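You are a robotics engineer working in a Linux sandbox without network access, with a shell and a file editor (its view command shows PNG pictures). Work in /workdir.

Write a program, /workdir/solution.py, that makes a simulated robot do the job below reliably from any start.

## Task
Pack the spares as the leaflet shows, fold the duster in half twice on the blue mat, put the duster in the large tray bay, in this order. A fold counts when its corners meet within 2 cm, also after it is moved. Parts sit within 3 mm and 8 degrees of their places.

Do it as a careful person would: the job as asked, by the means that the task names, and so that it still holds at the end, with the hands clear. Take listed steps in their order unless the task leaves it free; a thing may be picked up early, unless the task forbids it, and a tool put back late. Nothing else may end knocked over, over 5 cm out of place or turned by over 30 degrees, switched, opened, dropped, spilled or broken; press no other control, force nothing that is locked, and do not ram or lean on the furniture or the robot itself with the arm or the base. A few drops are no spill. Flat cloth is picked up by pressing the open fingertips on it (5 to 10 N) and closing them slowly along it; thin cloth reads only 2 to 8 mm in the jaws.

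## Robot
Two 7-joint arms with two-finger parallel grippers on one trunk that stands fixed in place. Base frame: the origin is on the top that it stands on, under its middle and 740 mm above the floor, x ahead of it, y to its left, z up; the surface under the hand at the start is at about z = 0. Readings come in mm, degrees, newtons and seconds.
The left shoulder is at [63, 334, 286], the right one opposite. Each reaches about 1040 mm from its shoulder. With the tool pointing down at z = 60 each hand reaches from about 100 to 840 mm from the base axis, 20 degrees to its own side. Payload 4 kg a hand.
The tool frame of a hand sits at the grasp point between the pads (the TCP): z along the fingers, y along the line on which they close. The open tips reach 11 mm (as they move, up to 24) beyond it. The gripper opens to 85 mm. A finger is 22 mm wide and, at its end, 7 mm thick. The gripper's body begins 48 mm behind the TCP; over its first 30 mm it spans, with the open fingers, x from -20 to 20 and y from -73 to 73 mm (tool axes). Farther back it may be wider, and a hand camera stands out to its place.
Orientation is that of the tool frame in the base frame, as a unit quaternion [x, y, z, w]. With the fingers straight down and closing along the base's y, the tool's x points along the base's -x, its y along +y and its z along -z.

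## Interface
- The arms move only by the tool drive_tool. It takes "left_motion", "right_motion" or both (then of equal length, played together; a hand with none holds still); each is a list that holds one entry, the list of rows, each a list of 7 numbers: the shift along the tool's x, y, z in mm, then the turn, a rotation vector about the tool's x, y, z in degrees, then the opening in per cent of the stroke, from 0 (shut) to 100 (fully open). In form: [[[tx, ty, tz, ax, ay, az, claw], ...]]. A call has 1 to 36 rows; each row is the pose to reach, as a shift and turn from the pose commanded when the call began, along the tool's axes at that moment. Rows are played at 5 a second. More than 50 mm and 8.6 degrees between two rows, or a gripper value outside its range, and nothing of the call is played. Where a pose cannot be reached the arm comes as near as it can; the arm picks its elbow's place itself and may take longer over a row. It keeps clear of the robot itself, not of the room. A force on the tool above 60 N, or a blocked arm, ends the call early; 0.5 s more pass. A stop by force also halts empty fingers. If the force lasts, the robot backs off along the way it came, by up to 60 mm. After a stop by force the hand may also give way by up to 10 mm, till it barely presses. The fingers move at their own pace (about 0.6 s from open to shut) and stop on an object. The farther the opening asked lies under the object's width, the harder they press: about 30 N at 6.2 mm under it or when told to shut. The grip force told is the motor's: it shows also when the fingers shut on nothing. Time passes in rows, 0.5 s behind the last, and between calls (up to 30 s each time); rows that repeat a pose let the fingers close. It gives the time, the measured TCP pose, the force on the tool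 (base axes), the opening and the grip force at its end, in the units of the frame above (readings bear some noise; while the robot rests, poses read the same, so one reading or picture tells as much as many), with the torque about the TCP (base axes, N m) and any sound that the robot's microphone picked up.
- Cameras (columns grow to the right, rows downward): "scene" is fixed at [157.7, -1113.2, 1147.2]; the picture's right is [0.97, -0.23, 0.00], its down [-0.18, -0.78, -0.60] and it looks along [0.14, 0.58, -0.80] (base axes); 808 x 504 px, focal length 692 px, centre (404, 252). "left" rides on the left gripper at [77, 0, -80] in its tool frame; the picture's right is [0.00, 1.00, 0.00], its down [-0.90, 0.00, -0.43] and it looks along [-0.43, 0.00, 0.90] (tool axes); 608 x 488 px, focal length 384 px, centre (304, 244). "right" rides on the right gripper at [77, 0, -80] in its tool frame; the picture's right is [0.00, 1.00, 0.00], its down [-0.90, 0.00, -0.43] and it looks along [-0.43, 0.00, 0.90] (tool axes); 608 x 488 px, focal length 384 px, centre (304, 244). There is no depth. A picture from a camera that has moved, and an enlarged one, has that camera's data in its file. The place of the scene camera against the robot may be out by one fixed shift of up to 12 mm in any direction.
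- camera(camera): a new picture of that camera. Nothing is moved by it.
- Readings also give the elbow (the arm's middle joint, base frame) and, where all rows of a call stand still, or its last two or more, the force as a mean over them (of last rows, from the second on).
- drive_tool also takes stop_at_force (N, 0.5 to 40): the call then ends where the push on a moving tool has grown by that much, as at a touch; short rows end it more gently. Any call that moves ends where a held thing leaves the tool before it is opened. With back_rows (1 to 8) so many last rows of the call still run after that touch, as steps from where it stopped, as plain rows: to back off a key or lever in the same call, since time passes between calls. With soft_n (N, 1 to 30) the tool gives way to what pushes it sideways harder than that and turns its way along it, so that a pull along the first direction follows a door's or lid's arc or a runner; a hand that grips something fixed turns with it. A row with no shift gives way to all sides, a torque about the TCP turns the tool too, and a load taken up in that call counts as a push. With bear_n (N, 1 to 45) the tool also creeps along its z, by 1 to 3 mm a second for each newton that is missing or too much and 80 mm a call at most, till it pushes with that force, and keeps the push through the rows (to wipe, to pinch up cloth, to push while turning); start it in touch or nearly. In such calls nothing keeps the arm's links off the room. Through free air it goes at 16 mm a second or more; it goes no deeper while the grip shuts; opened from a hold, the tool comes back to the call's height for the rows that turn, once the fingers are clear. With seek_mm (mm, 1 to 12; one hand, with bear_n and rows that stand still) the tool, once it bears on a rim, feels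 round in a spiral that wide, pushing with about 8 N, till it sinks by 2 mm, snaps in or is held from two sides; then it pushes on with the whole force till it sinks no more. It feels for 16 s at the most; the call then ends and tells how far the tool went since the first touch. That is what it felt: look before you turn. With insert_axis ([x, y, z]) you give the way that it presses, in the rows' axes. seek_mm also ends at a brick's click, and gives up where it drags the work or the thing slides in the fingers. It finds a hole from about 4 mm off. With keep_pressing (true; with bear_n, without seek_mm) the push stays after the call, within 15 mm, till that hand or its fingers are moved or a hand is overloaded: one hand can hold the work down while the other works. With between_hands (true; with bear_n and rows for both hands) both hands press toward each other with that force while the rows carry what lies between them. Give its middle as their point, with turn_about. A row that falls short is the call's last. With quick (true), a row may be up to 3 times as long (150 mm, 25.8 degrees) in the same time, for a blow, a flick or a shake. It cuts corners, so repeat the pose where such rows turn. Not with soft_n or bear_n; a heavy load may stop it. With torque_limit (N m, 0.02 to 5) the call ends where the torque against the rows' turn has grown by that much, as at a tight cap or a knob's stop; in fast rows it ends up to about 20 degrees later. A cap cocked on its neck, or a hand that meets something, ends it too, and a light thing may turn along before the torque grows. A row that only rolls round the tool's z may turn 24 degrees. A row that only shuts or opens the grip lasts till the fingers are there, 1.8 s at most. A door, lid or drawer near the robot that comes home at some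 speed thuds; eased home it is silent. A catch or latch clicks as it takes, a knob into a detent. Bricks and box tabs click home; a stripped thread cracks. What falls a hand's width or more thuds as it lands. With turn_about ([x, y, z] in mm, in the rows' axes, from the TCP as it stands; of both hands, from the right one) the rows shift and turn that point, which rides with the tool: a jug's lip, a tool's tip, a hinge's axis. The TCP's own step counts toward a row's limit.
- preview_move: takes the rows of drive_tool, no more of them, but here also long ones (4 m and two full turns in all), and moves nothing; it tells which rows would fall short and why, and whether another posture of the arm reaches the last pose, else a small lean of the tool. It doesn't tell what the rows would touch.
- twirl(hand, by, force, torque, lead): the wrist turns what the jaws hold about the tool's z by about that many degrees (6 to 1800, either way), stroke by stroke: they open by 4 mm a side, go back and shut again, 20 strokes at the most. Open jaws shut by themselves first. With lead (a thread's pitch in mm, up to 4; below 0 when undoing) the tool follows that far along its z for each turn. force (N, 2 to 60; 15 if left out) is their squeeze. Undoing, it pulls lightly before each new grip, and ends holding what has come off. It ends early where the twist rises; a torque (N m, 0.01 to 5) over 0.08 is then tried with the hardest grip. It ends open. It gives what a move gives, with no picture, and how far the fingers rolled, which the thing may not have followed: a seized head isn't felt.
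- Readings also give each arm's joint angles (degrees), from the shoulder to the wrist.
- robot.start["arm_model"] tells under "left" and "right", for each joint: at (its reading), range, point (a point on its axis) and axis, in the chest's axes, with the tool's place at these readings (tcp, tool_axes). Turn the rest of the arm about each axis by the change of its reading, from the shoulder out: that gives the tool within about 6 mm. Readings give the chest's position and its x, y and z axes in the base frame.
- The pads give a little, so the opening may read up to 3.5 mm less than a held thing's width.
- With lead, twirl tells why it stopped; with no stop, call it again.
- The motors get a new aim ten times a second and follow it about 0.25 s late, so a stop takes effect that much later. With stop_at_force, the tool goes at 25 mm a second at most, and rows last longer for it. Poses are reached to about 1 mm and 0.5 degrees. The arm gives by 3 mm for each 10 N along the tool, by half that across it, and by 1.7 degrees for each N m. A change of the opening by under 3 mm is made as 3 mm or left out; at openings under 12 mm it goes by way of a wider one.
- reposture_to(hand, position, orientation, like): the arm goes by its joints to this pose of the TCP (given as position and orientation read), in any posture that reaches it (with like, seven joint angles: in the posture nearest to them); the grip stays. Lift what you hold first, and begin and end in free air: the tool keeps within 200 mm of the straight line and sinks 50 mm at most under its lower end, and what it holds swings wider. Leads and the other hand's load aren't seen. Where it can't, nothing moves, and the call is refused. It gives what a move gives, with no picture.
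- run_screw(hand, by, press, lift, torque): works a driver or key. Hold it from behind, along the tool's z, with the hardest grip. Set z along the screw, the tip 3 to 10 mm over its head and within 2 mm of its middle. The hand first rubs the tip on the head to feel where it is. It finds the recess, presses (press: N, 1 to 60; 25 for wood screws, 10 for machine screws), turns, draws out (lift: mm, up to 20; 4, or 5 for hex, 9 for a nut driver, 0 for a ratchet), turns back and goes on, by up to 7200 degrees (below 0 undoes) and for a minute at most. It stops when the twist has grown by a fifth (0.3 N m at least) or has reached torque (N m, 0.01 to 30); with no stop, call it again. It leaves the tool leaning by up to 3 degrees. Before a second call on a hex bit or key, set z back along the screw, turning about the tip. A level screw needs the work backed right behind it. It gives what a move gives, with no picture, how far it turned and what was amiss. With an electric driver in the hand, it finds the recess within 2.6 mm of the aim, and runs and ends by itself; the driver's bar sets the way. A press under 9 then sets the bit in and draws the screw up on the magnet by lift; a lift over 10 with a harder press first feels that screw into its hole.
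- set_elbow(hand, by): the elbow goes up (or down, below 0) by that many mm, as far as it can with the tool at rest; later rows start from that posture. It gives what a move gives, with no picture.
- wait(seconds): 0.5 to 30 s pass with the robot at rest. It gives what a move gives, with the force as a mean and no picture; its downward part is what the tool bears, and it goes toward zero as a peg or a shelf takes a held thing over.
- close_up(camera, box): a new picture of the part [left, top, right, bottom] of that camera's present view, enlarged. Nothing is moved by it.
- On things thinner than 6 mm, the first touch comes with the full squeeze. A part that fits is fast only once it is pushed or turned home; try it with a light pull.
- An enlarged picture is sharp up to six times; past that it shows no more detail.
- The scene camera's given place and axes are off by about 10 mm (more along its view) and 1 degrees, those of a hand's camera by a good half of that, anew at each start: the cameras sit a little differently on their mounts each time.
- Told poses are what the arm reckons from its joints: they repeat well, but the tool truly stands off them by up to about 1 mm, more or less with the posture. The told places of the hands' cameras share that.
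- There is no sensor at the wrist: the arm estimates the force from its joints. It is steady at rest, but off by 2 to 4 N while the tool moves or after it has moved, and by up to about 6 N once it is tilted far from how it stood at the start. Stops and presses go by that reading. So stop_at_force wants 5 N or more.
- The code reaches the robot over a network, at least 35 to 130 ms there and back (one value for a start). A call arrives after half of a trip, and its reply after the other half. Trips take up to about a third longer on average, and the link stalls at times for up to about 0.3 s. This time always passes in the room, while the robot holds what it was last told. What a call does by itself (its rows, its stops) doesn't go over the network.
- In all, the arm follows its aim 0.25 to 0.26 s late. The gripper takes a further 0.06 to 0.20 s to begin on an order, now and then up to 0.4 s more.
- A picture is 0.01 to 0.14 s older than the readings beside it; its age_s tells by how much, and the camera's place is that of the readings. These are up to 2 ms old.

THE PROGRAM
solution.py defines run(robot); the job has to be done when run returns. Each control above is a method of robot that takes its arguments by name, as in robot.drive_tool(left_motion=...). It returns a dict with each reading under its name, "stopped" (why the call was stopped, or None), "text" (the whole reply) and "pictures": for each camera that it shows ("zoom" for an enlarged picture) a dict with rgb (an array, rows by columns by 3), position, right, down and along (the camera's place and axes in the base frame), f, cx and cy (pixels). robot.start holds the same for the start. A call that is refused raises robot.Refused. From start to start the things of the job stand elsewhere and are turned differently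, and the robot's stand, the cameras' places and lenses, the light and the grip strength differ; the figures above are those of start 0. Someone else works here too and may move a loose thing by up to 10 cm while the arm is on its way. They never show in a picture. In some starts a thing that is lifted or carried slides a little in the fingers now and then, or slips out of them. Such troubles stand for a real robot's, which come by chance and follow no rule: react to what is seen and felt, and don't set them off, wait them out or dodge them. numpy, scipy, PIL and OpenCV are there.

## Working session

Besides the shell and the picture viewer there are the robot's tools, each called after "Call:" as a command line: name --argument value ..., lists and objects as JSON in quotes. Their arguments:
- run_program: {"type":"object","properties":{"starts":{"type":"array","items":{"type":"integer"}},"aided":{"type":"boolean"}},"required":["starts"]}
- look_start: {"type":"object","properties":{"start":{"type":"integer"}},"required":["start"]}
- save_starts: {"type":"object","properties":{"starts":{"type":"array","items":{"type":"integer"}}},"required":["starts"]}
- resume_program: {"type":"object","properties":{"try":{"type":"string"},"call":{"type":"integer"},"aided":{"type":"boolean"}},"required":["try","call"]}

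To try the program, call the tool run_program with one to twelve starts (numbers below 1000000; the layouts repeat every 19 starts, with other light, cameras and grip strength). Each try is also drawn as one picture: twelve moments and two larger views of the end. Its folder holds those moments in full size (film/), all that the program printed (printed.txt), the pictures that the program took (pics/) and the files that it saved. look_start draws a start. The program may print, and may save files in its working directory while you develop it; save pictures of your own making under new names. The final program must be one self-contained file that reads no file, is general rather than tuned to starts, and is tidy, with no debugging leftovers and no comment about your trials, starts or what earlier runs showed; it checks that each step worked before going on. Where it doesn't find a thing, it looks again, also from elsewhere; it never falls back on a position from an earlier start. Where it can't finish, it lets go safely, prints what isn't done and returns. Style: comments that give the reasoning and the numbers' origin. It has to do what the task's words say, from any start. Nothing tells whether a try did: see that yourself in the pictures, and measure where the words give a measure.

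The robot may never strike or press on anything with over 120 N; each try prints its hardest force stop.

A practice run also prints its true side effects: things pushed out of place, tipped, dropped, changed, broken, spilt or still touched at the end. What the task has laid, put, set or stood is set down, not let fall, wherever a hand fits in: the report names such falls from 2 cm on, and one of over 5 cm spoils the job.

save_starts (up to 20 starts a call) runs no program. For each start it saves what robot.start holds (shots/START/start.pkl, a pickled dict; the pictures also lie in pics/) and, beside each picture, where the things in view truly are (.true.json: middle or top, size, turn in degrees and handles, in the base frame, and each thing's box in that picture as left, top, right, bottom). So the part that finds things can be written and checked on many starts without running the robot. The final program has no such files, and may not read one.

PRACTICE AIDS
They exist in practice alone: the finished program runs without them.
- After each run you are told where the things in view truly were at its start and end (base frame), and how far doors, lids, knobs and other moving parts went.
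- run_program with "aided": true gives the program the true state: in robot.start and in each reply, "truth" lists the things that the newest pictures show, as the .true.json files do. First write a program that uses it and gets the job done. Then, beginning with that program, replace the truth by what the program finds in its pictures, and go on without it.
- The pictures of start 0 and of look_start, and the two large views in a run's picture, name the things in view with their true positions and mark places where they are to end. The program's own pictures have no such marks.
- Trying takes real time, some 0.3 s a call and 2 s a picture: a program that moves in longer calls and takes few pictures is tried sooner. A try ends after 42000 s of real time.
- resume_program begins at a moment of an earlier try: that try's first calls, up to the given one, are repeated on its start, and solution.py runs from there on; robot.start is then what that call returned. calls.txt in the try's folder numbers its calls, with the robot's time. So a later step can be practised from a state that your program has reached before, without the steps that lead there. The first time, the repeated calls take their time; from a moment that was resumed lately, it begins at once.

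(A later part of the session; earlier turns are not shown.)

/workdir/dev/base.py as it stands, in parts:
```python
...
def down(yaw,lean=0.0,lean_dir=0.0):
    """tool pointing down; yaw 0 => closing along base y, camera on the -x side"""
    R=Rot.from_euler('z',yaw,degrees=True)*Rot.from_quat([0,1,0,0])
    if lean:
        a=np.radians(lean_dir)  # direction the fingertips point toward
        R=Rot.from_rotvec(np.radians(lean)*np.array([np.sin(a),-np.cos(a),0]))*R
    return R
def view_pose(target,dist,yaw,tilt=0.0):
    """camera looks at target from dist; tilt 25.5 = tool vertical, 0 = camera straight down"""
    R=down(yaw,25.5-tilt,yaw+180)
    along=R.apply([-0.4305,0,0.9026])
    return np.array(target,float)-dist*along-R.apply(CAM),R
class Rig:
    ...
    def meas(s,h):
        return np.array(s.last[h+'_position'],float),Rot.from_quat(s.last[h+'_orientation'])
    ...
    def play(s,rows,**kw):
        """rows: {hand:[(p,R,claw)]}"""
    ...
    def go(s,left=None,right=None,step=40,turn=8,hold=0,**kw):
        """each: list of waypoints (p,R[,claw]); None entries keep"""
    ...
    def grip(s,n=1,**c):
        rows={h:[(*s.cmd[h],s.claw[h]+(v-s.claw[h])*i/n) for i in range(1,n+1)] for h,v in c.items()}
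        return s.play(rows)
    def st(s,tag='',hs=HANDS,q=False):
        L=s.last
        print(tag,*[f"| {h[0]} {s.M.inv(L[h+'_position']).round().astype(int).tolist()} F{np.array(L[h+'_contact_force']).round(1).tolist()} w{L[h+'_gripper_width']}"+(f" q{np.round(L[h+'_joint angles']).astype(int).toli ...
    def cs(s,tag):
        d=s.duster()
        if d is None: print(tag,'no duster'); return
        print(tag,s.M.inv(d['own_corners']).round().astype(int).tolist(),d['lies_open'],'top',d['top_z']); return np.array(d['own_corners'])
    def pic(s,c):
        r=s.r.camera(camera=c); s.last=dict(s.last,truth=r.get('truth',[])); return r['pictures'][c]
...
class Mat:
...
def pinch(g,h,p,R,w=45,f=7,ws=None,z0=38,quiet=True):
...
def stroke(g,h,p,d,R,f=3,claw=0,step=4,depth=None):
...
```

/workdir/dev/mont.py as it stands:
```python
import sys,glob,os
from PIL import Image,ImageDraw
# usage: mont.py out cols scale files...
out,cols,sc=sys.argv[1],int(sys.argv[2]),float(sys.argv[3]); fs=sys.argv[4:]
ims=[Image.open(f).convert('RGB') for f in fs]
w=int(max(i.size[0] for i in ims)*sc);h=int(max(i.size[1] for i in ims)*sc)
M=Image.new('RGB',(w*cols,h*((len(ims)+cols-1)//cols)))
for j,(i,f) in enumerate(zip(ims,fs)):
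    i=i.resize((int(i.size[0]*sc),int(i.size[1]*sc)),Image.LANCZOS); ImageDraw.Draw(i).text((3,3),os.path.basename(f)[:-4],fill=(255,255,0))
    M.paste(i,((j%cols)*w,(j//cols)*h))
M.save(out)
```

Call:
resume_program --try "012_start13" --call 118 --aided true

```text
start 13: the program ran to its end; ended at 322 s after 30 calls; force stops 0; side effects: none; picture: runs/014_start13/film.png
truly, at the start (base frame, mm): spares tray middle [354.0, -403.0, 12.0], turned -45.0 degrees; red wire nozzle middle [559.0, -437.0, 23.0], turned -19.0 degrees; yellow wire nozzle middle [373.0, -596.0, 23.0], turned -33.0 degrees; green wire nozzle middle [507.0, -633.0, 23.0], turned -28.0 degrees; spare sensor middle [578.0, -351.0, 23.0], turned -45.0 degrees; oil dropper middle [514.0, -552.0, 37.0], turned -20.0 degrees; grease pot middle [398.0, -645.0, 16.0], turned -48.0 degrees; test wire spool middle [493.0, -475.0, 17.0], turned -36.0 degrees; fuse pack middle [449.0, -601.0, 16.0], turned -58.0 degrees; duster middle [148.0, -157.0, 23.0], its own corners [[51.0, -182.0, 16.0], [137.0, -205.0, 5.0], [158.0, -205.0, 18.0], [185.0, -83.0, 4.0]], 24% lying open; blue mat top [124.0, -166.0, 3.0], turned -45.0 degrees; large tray bay top [309.0, -448.0, 4.0], turned -45.0 degrees; leaflet middle [603.0, -146.0, 133.0], turned -39.0 degrees
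truly, at the end (base frame, mm): spares tray middle [354.0, -403.0, 12.0], turned -45.0 degrees; red wire nozzle middle [559.0, -437.0, 23.0], turned -19.0 degrees; yellow wire nozzle middle [373.0, -596.0, 23.0], turned -33.0 degrees; green wire nozzle middle [507.0, -633.0, 23.0], turned -28.0 degrees; spare sensor middle [578.0, -351.0, 23.0], turned -45.0 degrees; oil dropper middle [514.0, -552.0, 37.0], turned -20.0 degrees; grease pot middle [398.0, -645.0, 16.0], turned -48.0 degrees; test wire spool middle [493.0, -475.0, 17.0], turned -36.0 degrees; fuse pack middle [449.0, -601.0, 16.0], turned -58.0 degrees; duster middle [231.0, -78.0, 10.0], its own corners [[373.0, -160.0, 4.0], [161.0, 7.0, 16.0], [146.0, 69.0, 9.0], [354.0, -93.0, 1.0]], 47% lying open; blue mat top [124.0, -166.0, 3.0], turned -45.0 degrees; large tray bay top [309.0, -448.0, 4.0], turned -45.0 degrees; leaflet middle [603.0, -146.0, 133.0], turned -39.0 degrees
start [[171, 181, 4], [-88, 144, 11], [-112, 165, 17], [148, 172, 8]] 0.46 top 26.0
zt29.7 z29.5 F[-0.8, 1.9, 4.4]
a [[171, 181, 4], [-89, 143, 12], [-107, 175, 14], [158, 176, 7]] 0.47 top 21.0
zt29.6 z29.9 F[0.2, 1.2, 2.6]
b [[171, 181, 4], [-89, 141, 12], [-99, 181, 11], [168, 180, 6]] 0.47 top 23.0
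zt29.0 z29.3 F[0.7, 0.0, 3.7]
c [[171, 181, 4], [-88, 141, 11], [-100, 180, 12], [147, 209, 1]] 0.43 top 37.0
zt30.3 z29.5 F[1.4, 1.0, 4.0]
d [[171, 181, 4], [-96, 150, 13], [-100, 175, 17], [147, 209, 1]] 0.42 top 37.0
zt29.7 z28.8 F[-2.4, 1.9, 8.9]
e [[171, 181, 4], [-92, 146, 14], [-101, 175, 13], [147, 209, 1]] 0.42 top 37.0
zt29.4 z29.5 F[1.3, -0.9, 1.0]
f [[172, 180, 4], [-96, 148, 16], [-151, 182, 9], [111, 214, 1]] 0.47 top 35.0
```

```bash
cd /workdir; python3 dev/mont.py tmp/a.png 2 0.8 $(ls runs/014_start13/pics/*.png | tail -n 2)
```

```text
(no output)
```

View /workdir/tmp/a.png

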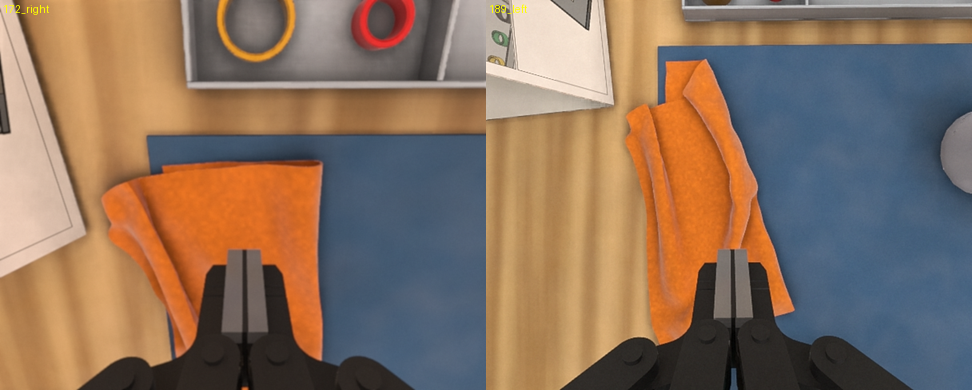

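```bash
cd /workdir
cat > solution.py <<'EOF'
import sys; sys.path.insert(0,'/workdir/dev')
from base import *
def run(robot):
    g=Rig(robot); M=g.M=Mat((124,-166)); R=down(135)
    g.pic('left'); g.cs('start')
    g.go(left=view_pose(M(-90,165,5),190,135,35)); g.pic('left')
    n=lambda x:x/np.linalg.norm(x)
    g.go(left=(M(-60,130,100),R))
    print(stroke(g,'left',M(-80,140),-U*10+V*70,R,depth=31.5)); g.cs('sweep 2mm above')
    g.go(left=view_pose(M(-90,165,5),190,135,35)); g.pic('left')
    g.go(left=(M(-60,130,100),R))
    print(stroke(g,'left',M(-88,188),V*0.1,R,f=10)); g.cs('press')
    print(stroke(g,'left',M(40,-10),-V*25,R,f=3)); g.cs('drag all 3N')
    print(stroke(g,'left',M(-40,-40),-V*15,R,f=1.5)); g.cs('drag all 1.5N')
    g.go(left=view_pose(M(40,60,5),400,135,0)); g.pic('left')
EOF
```

```text
(no output)
```

Call:
resume_program --try "012_start13" --call 100 --aided true

```text
start 13: the program ran to its end; ended at 264 s after 25 calls; force stops 0; side effects: none; picture: runs/015_start13/film.png
truly, at the start (base frame, mm): spares tray middle [354.0, -403.0, 12.0], turned -45.0 degrees; red wire nozzle middle [559.0, -437.0, 23.0], turned -19.0 degrees; yellow wire nozzle middle [373.0, -596.0, 23.0], turned -33.0 degrees; green wire nozzle middle [507.0, -633.0, 23.0], turned -28.0 degrees; spare sensor middle [578.0, -351.0, 23.0], turned -45.0 degrees; oil dropper middle [514.0, -552.0, 37.0], turned -20.0 degrees; grease pot middle [398.0, -645.0, 16.0], turned -48.0 degrees; test wire spool middle [493.0, -475.0, 17.0], turned -36.0 degrees; fuse pack middle [449.0, -601.0, 16.0], turned -58.0 degrees; duster middle [148.0, -157.0, 23.0], its own corners [[51.0, -182.0, 16.0], [137.0, -205.0, 5.0], [158.0, -205.0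, 18.0], [185.0, -83.0, 4.0]], 24% lying open; blue mat top [124.0, -166.0, 3.0], turned -45.0 degrees; large tray bay top [309.0, -448.0, 4.0], turned -45.0 degrees; leaflet middle [603.0, -146.0, 133.0], turned -39.0 degrees
truly, at the end (base frame, mm): spares tray middle [354.0, -403.0, 12.0], turned -45.0 degrees; red wire nozzle middle [559.0, -437.0, 23.0], turned -19.0 degrees; yellow wire nozzle middle [373.0, -596.0, 23.0], turned -33.0 degrees; green wire nozzle middle [507.0, -633.0, 23.0], turned -28.0 degrees; spare sensor middle [578.0, -351.0, 23.0], turned -45.0 degrees; oil dropper middle [514.0, -552.0, 37.0], turned -20.0 degrees; grease pot middle [398.0, -645.0, 16.0], turned -48.0 degrees; test wire spool middle [493.0, -475.0, 17.0], turned -36.0 degrees; fuse pack middle [449.0, -601.0, 16.0], turned -58.0 degrees; duster middle [188.0, -152.0, 5.0], its own corners [[192.0, -343.0, 7.0], [13.0, -140.0, 4.0], [180.0, 39.0, 13.0], [373.0, -143.0, 3.0]], 95% lying open; blue mat top [124.0, -166.0, 3.0], turned -45.0 degrees; large tray bay top [309.0, -448.0, 4.0], turned -45.0 degrees; leaflet middle [603.0, -146.0, 133.0], turned -39.0 degrees
start [[182, -69, 7], [-87, -63, 5], [-100, 181, 18], [164, 197, 2]] 0.94 top 19.0
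zt28.9 z30.4 F[0.0, -0.4, 1.5]
sweep 2mm above [[170, -65, 9], [-96, -57, 4], [-103, 213, 7], [163, 197, 1]] 0.96 top 16.0
zt28.8 z28.4 F[-1.4, 3.1, 11.0]
press [[170, -65, 9], [-96, -57, 4], [-102, 212, 8], [163, 197, 1]] 0.96 top 16.0
zt28.6 z28.4 F[2.5, 0.6, 3.0]
drag all 3N [[173, -77, 7], [-96, -55, 4], [-98, 195, 11], [160, 192, 3]] 0.94 top 17.0
zt28.4 z28.9 F[1.2, 0.5, 3.6]
drag all 1.5N [[173, -77, 7], [-97, -60, 4], [-105, 185, 13], [160, 192, 3]] 0.95 top 17.0
```

```bash
cd /workdir; python3 dev/mont.py tmp/a.png 3 0.8 $(ls runs/015_start13/pics/*.png | tail -n 3); tail -1 runs/015_start13/calls.txt
```

```text
125 263.6 s camera
```

View /workdir/tmp/a.png

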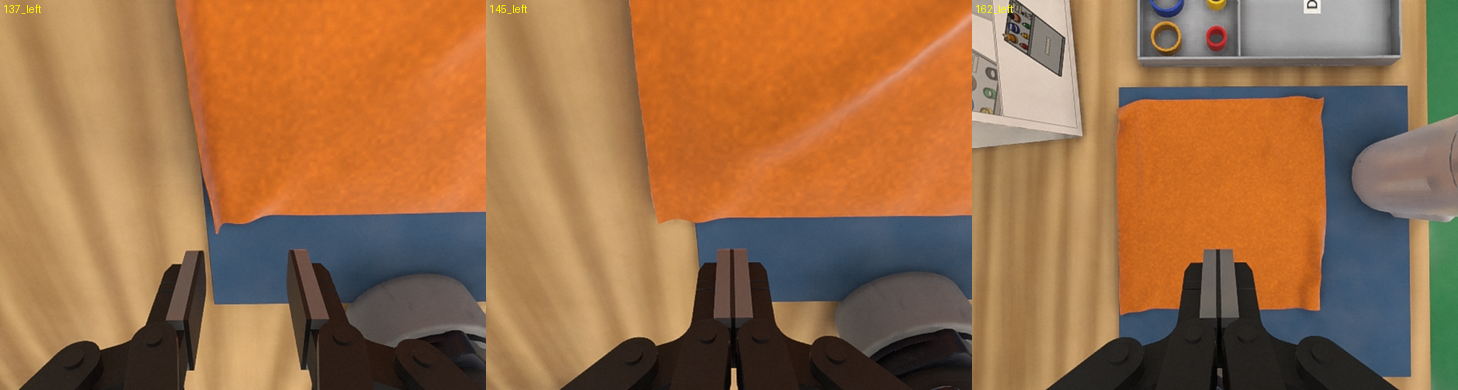

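```bash
cd /workdir
cat >> dev/base.py <<'EOF'
def sweep(g,h,a,b,R,z,claw=0,step=8):
    g.go(**{h:[((a[0],a[1],70),R,claw),((a[0],a[1],z+8),R)]},step=30)
    g.go(**{h:[((a[0],a[1],z),R),((b[0],b[1],z),R),((b[0],b[1],z+16),R)]},step=step)
    g.go(**{h:((b[0],b[1],80),R)})
EOF
cat > solution.py <<'EOF'
import sys; sys.path.insert(0,'/workdir/dev')
from base import *
def run(robot):
    g=Rig(robot); M=g.M=Mat((124,-166)); R=down(135); RL=down(135,35,135)
    g.pic('left'); C=g.cs('start')
    g.go(left=(M(-60,0,150),R),right=(M(170,0,150),RL))
    sweep(g,'left',C[1]+V*40+U*18,C[1]-V*35+U*10,R,30.5); C=g.cs('sweep')
    c1,c2=C[0],C[1]
    print(pinch(g,'left',c2+U*16+V*6,R,w=45))
    print(pinch(g,'right',c1-U*12+V*6,RL,w=45)); C=g.cs('pinched'); g.st()
    l0,r0=g.cmd['left'][0].copy(),g.cmd['right'][0].copy()
    l1,r1=C[2]+U*16-V*25,C[3]-U*12-V*25
    def arc(a,b,t,zend=36):
        s=(1-np.cos(np.pi*t))/2; p=a+(b-a)*s; p[2]=a[2]+(zend-a[2])*t+105*np.sin(np.pi*t); return p
    T=np.linspace(0,1,25)[1:]
    g.go(left=[(arc(l0,l1,t),R) for t in T],right=[(arc(r0,r1,t),RL) for t in T]); g.cs('placed'); g.st(); g.pic('right'); g.pic('left')
    g.grip(n=2,left=40,right=40); g.cs('open'); g.pic('left')
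    l,r=g.cmd['left'][0].copy(),g.cmd['right'][0].copy(); l[2]=r[2]=33
    g.go(left=[(l,R),(l+V*55,R)],right=[(r,RL),(r+V*55,RL)],step=8); g.cs('swept')
    g.go(left=(l+V*45+[0,0,100],R),right=(r+V*35+[0,0,100],RL))
    g.go(left=[view_pose(M(30,90),380,135,0)],right=[(M(300,100,300),R)]); g.pic('left'); C=g.cs('folded')
EOF
```

```text
(no output)
```

Call:
resume_program --try "015_start13" --call 125 --aided true

```text
start 13: the program ran to its end; ended at 302 s after 20 calls; force stops 0; side effects: none; picture: runs/016_start13/film.png
truly, at the start (base frame, mm): spares tray middle [354.0, -403.0, 12.0], turned -45.0 degrees; red wire nozzle middle [559.0, -437.0, 23.0], turned -19.0 degrees; yellow wire nozzle middle [373.0, -596.0, 23.0], turned -33.0 degrees; green wire nozzle middle [507.0, -633.0, 23.0], turned -28.0 degrees; spare sensor middle [578.0, -351.0, 23.0], turned -45.0 degrees; oil dropper middle [514.0, -552.0, 37.0], turned -20.0 degrees; grease pot middle [398.0, -645.0, 16.0], turned -48.0 degrees; test wire spool middle [493.0, -475.0, 17.0], turned -36.0 degrees; fuse pack middle [449.0, -601.0, 16.0], turned -58.0 degrees; duster middle [148.0, -157.0, 23.0], its own corners [[51.0, -182.0, 16.0], [137.0, -205.0, 5.0], [158.0, -205.0, 18.0], [185.0, -83.0, 4.0]], 24% lying open; blue mat top [124.0, -166.0, 3.0], turned -45.0 degrees; large tray bay top [309.0, -448.0, 4.0], turned -45.0 degrees; leaflet middle [603.0, -146.0, 133.0], turned -39.0 degrees
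truly, at the end (base frame, mm): spares tray middle [354.0, -403.0, 12.0], turned -45.0 degrees; red wire nozzle middle [559.0, -437.0, 23.0], turned -19.0 degrees; yellow wire nozzle middle [373.0, -596.0, 23.0], turned -33.0 degrees; green wire nozzle middle [507.0, -633.0, 23.0], turned -28.0 degrees; spare sensor middle [578.0, -351.0, 23.0], turned -45.0 degrees; oil dropper middle [514.0, -552.0, 37.0], turned -20.0 degrees; grease pot middle [398.0, -645.0, 16.0], turned -48.0 degrees; test wire spool middle [493.0, -475.0, 17.0], turned -36.0 degrees; fuse pack middle [449.0, -601.0, 16.0], turned -58.0 degrees; duster middle [243.0, -86.0, 6.0], its own corners [[392.0, -118.0, 15.0], [196.0, 59.0, 16.0], [171.0, 38.0, 4.0], [368.0, -156.0, 4.0]], 56% lying open; blue mat top [124.0, -166.0, 3.0], turned -45.0 degrees; large tray bay top [309.0, -448.0, 4.0], turned -45.0 degrees; leaflet middle [603.0, -146.0, 133.0], turned -39.0 degrees
start [[173, -77, 7], [-97, -60, 4], [-105, 185, 13], [160, 192, 3]] 0.95 top 17.0
sweep [[173, -77, 7], [-96, -61, 4], [-105, 185, 13], [160, 192, 3]] 0.95 top 17.0
zt26.6 z28.9 F7.8 w10.8 dt3.6
zt27.1 z29.3 F7.3 w9.2 dt5.0
pinched [[172, -73, 7], [-95, -57, 6], [-112, 170, 14], [158, 179, 4]] 0.91 top 20.0
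 | l [-80, -54, 29] F[0.1, -0.7, 2.7] w10.4 | r [163, -71, 29] F[1.9, -3.2, 7.3] w9.2
placed [[152, 152, 8], [-113, 141, 14], [-112, 170, 15], [163, 179, 4]] 0.44 top 28.0
 | l [-97, 145, 37] F[-0.2, -0.2, 1.3] w10.4 | r [145, 154, 34] F[0.7, -0.9, 0.7] w8.8
open [[155, 141, 12], [-113, 139, 15], [-112, 170, 14], [165, 180, 4]] 0.44 top 33.0
swept [[148, 206, 9], [-111, 185, 14], [-111, 177, 6], [165, 180, 4]] 0.47 top 27.0
folded [[156, 223, 15], [-108, 210, 16], [-111, 177, 4], [165, 180, 4]] 0.56 top 16.0
```

```bash
cd /workdir; python3 dev/mont.py tmp/a.png 4 0.7 $(ls runs/016_start13/pics/*.png | tail -n 4); tail -1 runs/016_start13/calls.txt
```

```text
145 301.8 s camera
```

View /workdir/tmp/a.png

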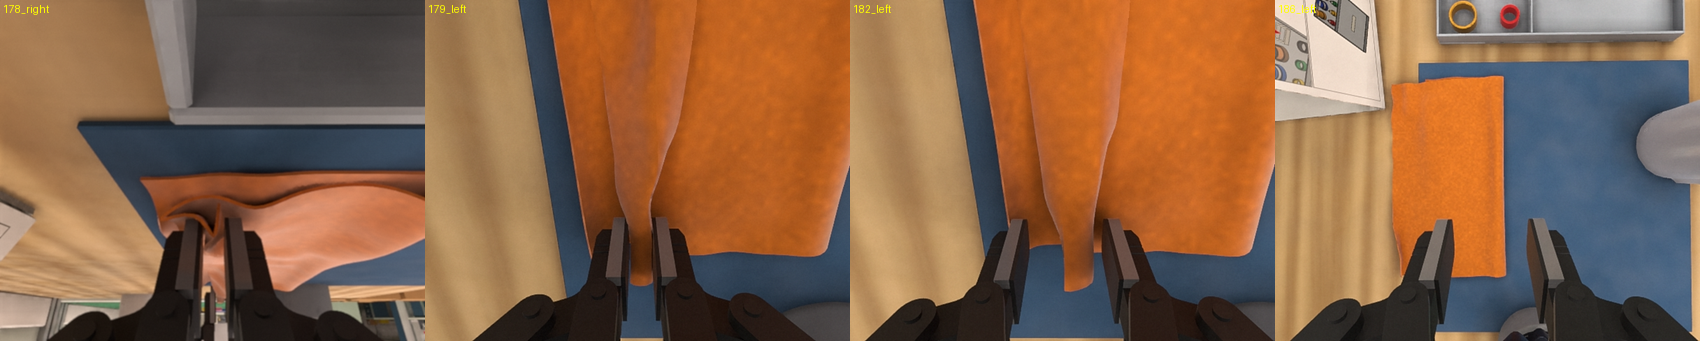

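```bash
cd /workdir
cat >> dev/base.py <<'EOF'
def drag2(g,ps,ds,Rs,f=2,step=4):
    hs=list(ps)
    g.go(**{h:[((ps[h][0],ps[h][1],70),Rs[h],0),((ps[h][0],ps[h][1],42),Rs[h])] for h in hs})
    for h in hs: g.go(**{h:((ps[h][0],ps[h][1],22),Rs[h])},step=3,stop_at_force=5)
    n=max(1,int(max(np.linalg.norm(ds[h]) for h in hs)/step))
    g.play({h:[(g.cmd[h][0]+ds[h]*min(n,max(0,i))/n,Rs[h],0) for i in range(-1,n+2)] for h in hs},bear_n=f)
    g.go(**{h:(g.cmd[h][0]+[0,0,40],Rs[h]) for h in hs},step=15)
def shove(g,h,hem,inw,yaw,w=45,inside=28,roll=5,f=7,lean=0,still=1.0):
    """inner finger's pad lands `inside` from the hem and stays; outer finger shoves the hem"""
    ax=np.cross([0,0,1],inw)   # rotation about ax by -roll lifts the inner side
    R=Rot.from_rotvec(-ax*np.radians(roll))*down(yaw,lean,yaw)
    tip=R.apply([0,0,22]); tip[2]=0
    p=np.array(hem,float)+inw*(inside-w/2)-tip
    g.go(**{h:[((p[0],p[1],70),R,w/.85),((p[0],p[1],42),R)]})
    g.go(**{h:((p[0],p[1],20),R)},step=3,stop_at_force=5); zt=g.meas(h)[0][2]
    p0=g.cmd[h][0]; t=g.last['time_s']
    ws=[w,w]+list(np.arange(w-4,12.5,-4))+[0,0,0]
    g.play({h:[(p0+inw*still*(w-max(x,8))/2,R,x/.85) for x in ws]},bear_n=f)
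    g.cmd[h]=(g.cmd[h][0],R)
    return f"zt{zt} z{g.meas(h)[0][2]} F{g.last[h+'_contact_force'][2]} w{g.last[h+'_gripper_width']} dt{g.last['time_s']-t:.1f}"
EOF
cat > solution.py <<'EOF'
import sys; sys.path.insert(0,'/workdir/dev')
from base import *
def run(robot):
    g=Rig(robot); M=g.M=Mat((124,-166)); R=down(135)
    g.pic('left'); C=g.cs('start')
    g.go(left=(M(-70,90,150),R),right=(M(130,90,150),R))
    drag2(g,dict(left=M(-75,90),right=M(130,95)),dict(left=C[2]-C[1],right=C[3]-C[0]) and dict(left=-V*33+U*2,right=-V*42+U*6),dict(left=R,right=R)); C=g.cs('dragged')
    g.go(left=[view_pose(M(30,110),330,135,0)],right=[(M(300,100,300),R)]); g.pic('left')
    g.go(left=view_pose(M(-100,300),400,135,0))
    g.go(right=(M(160,130,120),down(225)))
    c=(C[0]+C[3])/2
    print(shove(g,'right',c-V*50,-U,225)); g.cs('pinched'); g.pic('right')
    g.go(right=(g.cmd['right'][0]+[0,0,60]-U*20,None),step=12); g.cs('lifted'); g.st(hs=['right']); g.pic('right')
EOF
```

```text
(no output)
```

Call:
resume_program --try "016_start13" --call 145 --aided true

```text
start 13: the program ran to its end; ended at 331 s after 17 calls; force stops 0; side effects: sp duster is still touched; picture: runs/017_start13/film.png
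truly, at the start (base frame, mm): spares tray middle [354.0, -403.0, 12.0], turned -45.0 degrees; red wire nozzle middle [559.0, -437.0, 23.0], turned -19.0 degrees; yellow wire nozzle middle [373.0, -596.0, 23.0], turned -33.0 degrees; green wire nozzle middle [507.0, -633.0, 23.0], turned -28.0 degrees; spare sensor middle [578.0, -351.0, 23.0], turned -45.0 degrees; oil dropper middle [514.0, -552.0, 37.0], turned -20.0 degrees; grease pot middle [398.0, -645.0, 16.0], turned -48.0 degrees; test wire spool middle [493.0, -475.0, 17.0], turned -36.0 degrees; fuse pack middle [449.0, -601.0, 16.0], turned -58.0 degrees; duster middle [148.0, -157.0, 23.0], its own corners [[51.0, -182.0, 16.0], [137.0, -205.0, 5.0], [158.0, -205.0, 18.0], [185.0, -83.0, 4.0]], 24% lying open; blue mat top [124.0, -166.0, 3.0], turned -45.0 degrees; large tray bay top [309.0, -448.0, 4.0], turned -45.0 degrees; leaflet middle [603.0, -146.0, 133.0], turned -39.0 degrees
truly, at the end (base frame, mm): spares tray middle [354.0, -403.0, 12.0], turned -45.0 degrees; red wire nozzle middle [559.0, -437.0, 23.0], turned -19.0 degrees; yellow wire nozzle middle [373.0, -596.0, 23.0], turned -33.0 degrees; green wire nozzle middle [507.0, -633.0, 23.0], turned -28.0 degrees; spare sensor middle [578.0, -351.0, 23.0], turned -45.0 degrees; oil dropper middle [514.0, -552.0, 37.0], turned -20.0 degrees; grease pot middle [398.0, -645.0, 16.0], turned -48.0 degrees; test wire spool middle [493.0, -475.0, 17.0], turned -36.0 degrees; fuse pack middle [449.0, -601.0, 16.0], turned -58.0 degrees; duster middle [230.0, -98.0, 14.0], its own corners [[351.0, -128.0, 81.0], [185.0, 44.0, 19.0], [155.0, 26.0, 5.0], [353.0, -154.0, 4.0]], 51% lying open; blue mat top [124.0, -166.0, 3.0], turned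 -45.0 degrees; large tray bay top [309.0, -448.0, 4.0], turned -45.0 degrees; leaflet middle [603.0, -146.0, 133.0], turned -39.0 degrees
start [[156, 223, 15], [-108, 210, 16], [-111, 177, 4], [165, 180, 4]] 0.56 top 16.0
  STOP None ['row 9 (row 9: joint 4 at its end (1 is at the shoulder); short by 2.0 mm and 0.0 degrees)']
dragged [[167, 199, 16], [-105, 192, 19], [-114, 158, 5], [163, 176, 4]] 0.56 top 19.0
zt26.7 z28.5 F7.1 w4.4 dt3.3
pinched [[153, 190, 27], [-105, 192, 19], [-114, 158, 5], [146, 169, 4]] 0.53 top 27.0
lifted [[134, 189, 81], [-105, 192, 19], [-114, 158, 5], [153, 170, 4]] 0.52 top 82.0
 | r [123, 138, 87] F[1.0, -1.9, -0.1] w2.0
```

```bash
cd /workdir; python3 dev/mont.py tmp/a.png 3 0.8 $(ls runs/017_start13/pics/*.png | tail -n 3); grep camera runs/017_start13/calls.txt | tail -3
```

```text
154 316.6 s camera
160 329.2 s camera
162 331.2 s camera
```

View /workdir/tmp/a.png

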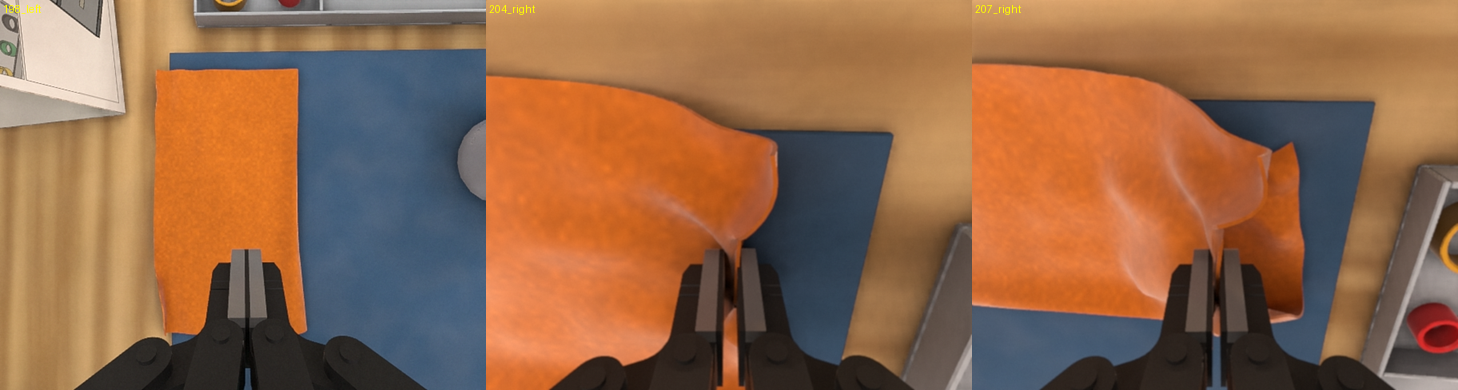

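```bash
cd /workdir
cat > solution.py <<'EOF'
import sys; sys.path.insert(0,'/workdir/dev')
from base import *
def run(robot):
    g=Rig(robot); M=g.M=Mat((124,-166)); R=down(135)
    g.pic('left'); C=g.cs('start')
    g.go(left=view_pose(M(-100,300),400,135,0))
    g.go(right=(M(160,130,120),down(225)))
    c=(C[0]+C[3])/2
    print(shove(g,'right',c-V*62,-U,225,w=62,inside=52,roll=3)); g.cs('pinched'); g.pic('right')
    g.go(right=(g.cmd['right'][0]+[0,0,60]-U*20,None),step=12); g.cs('lifted'); g.st(hs=['right']); g.pic('right')
    g.go(right=(M(300,100,300),R)) if 0 else None
    g.go(left=(M(-100,130,120),down(225)))
    c=(C[1]+C[2])/2
    print(pinch(g,'left',c-V*55+U*30,down(225),w=60,f=9,z0=44)); g.cs('pinched'); g.pic('left')
    g.go(left=(g.cmd['left'][0]+[0,0,60]+U*20,None),step=12); g.cs('lifted'); g.st(hs=['left']); g.pic('left')
EOF
```

```text
(no output)
```

Call:
resume_program --try "017_start13" --call 154 --aided true

```text
start 13: the program ran to its end; ended at 351 s after 16 calls; force stops 0; side effects: sp duster is still touched; picture: runs/018_start13/film.png
truly, at the start (base frame, mm): spares tray middle [354.0, -403.0, 12.0], turned -45.0 degrees; red wire nozzle middle [559.0, -437.0, 23.0], turned -19.0 degrees; yellow wire nozzle middle [373.0, -596.0, 23.0], turned -33.0 degrees; green wire nozzle middle [507.0, -633.0, 23.0], turned -28.0 degrees; spare sensor middle [578.0, -351.0, 23.0], turned -45.0 degrees; oil dropper middle [514.0, -552.0, 37.0], turned -20.0 degrees; grease pot middle [398.0, -645.0, 16.0], turned -48.0 degrees; test wire spool middle [493.0, -475.0, 17.0], turned -36.0 degrees; fuse pack middle [449.0, -601.0, 16.0], turned -58.0 degrees; duster middle [148.0, -157.0, 23.0], its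 own corners [[51.0, -182.0, 16.0], [137.0, -205.0, 5.0], [158.0, -205.0, 18.0], [185.0, -83.0, 4.0]], 24% lying open; blue mat top [124.0, -166.0, 3.0], turned -45.0 degrees; large tray bay top [309.0, -448.0, 4.0], turned -45.0 degrees; leaflet middle [603.0, -146.0, 133.0], turned -39.0 degrees
truly, at the end (base frame, mm): spares tray middle [354.0, -403.0, 12.0], turned -45.0 degrees; red wire nozzle middle [559.0, -437.0, 23.0], turned -19.0 degrees; yellow wire nozzle middle [373.0, -596.0, 23.0], turned -33.0 degrees; green wire nozzle middle [507.0, -633.0, 23.0], turned -28.0 degrees; spare sensor middle [578.0, -351.0, 23.0], turned -45.0 degrees; oil dropper middle [514.0, -552.0, 37.0], turned -20.0 degrees; grease pot middle [398.0, -645.0, 16.0], turned -48.0 degrees; test wire spool middle [493.0, -475.0, 17.0], turned -36.0 degrees; fuse pack middle [449.0, -601.0, 16.0], turned -58.0 degrees; duster middle [222.0, -91.0, 43.0], its own corners [[349.0, -123.0, 70.0], [176.0, 14.0, 82.0], [185.0, -9.0, 64.0], [322.0, -130.0, 66.0]], 36% lying open; blue mat top [124.0, -166.0, 3.0], turned -45.0 degrees; large tray bay top [309.0, -448.0, 4.0], turned -45.0 degrees; leaflet middle [603.0, -146.0, 133.0], turned -39.0 degrees
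start [[167, 199, 16], [-105, 192, 19], [-114, 158, 5], [163, 176, 4]] 0.56 top 19.0
zt22.8 z28.2 F7.0 w3.2 dt4.0
pinched [[162, 176, 8], [-104, 192, 19], [-114, 158, 5], [138, 163, 4]] 0.5 top 27.0
lifted [[136, 182, 72], [-104, 192, 19], [-114, 158, 5], [115, 165, 67]] 0.46 top 85.0
 | r [98, 125, 86] F[2.4, -0.1, 1.0] w3.2
zt23.8 z29.0 F9.2 w7.6 dt9.1
pinched [[131, 189, 69], [-110, 167, 20], [-92, 148, 14], [115, 165, 66]] 0.39 top 85.0
lifted [[129, 190, 70], [-91, 164, 82], [-68, 154, 64], [115, 165, 66]] 0.36 top 91.0
 | l [-59, 120, 86] F[0.2, -0.4, 0.7] w3.6
```

```bash
cd /workdir; python3 dev/mont.py tmp/a.png 4 0.7 $(ls runs/018_start13/pics/*.png | tail -n 4)
```

```text
(no output)
```

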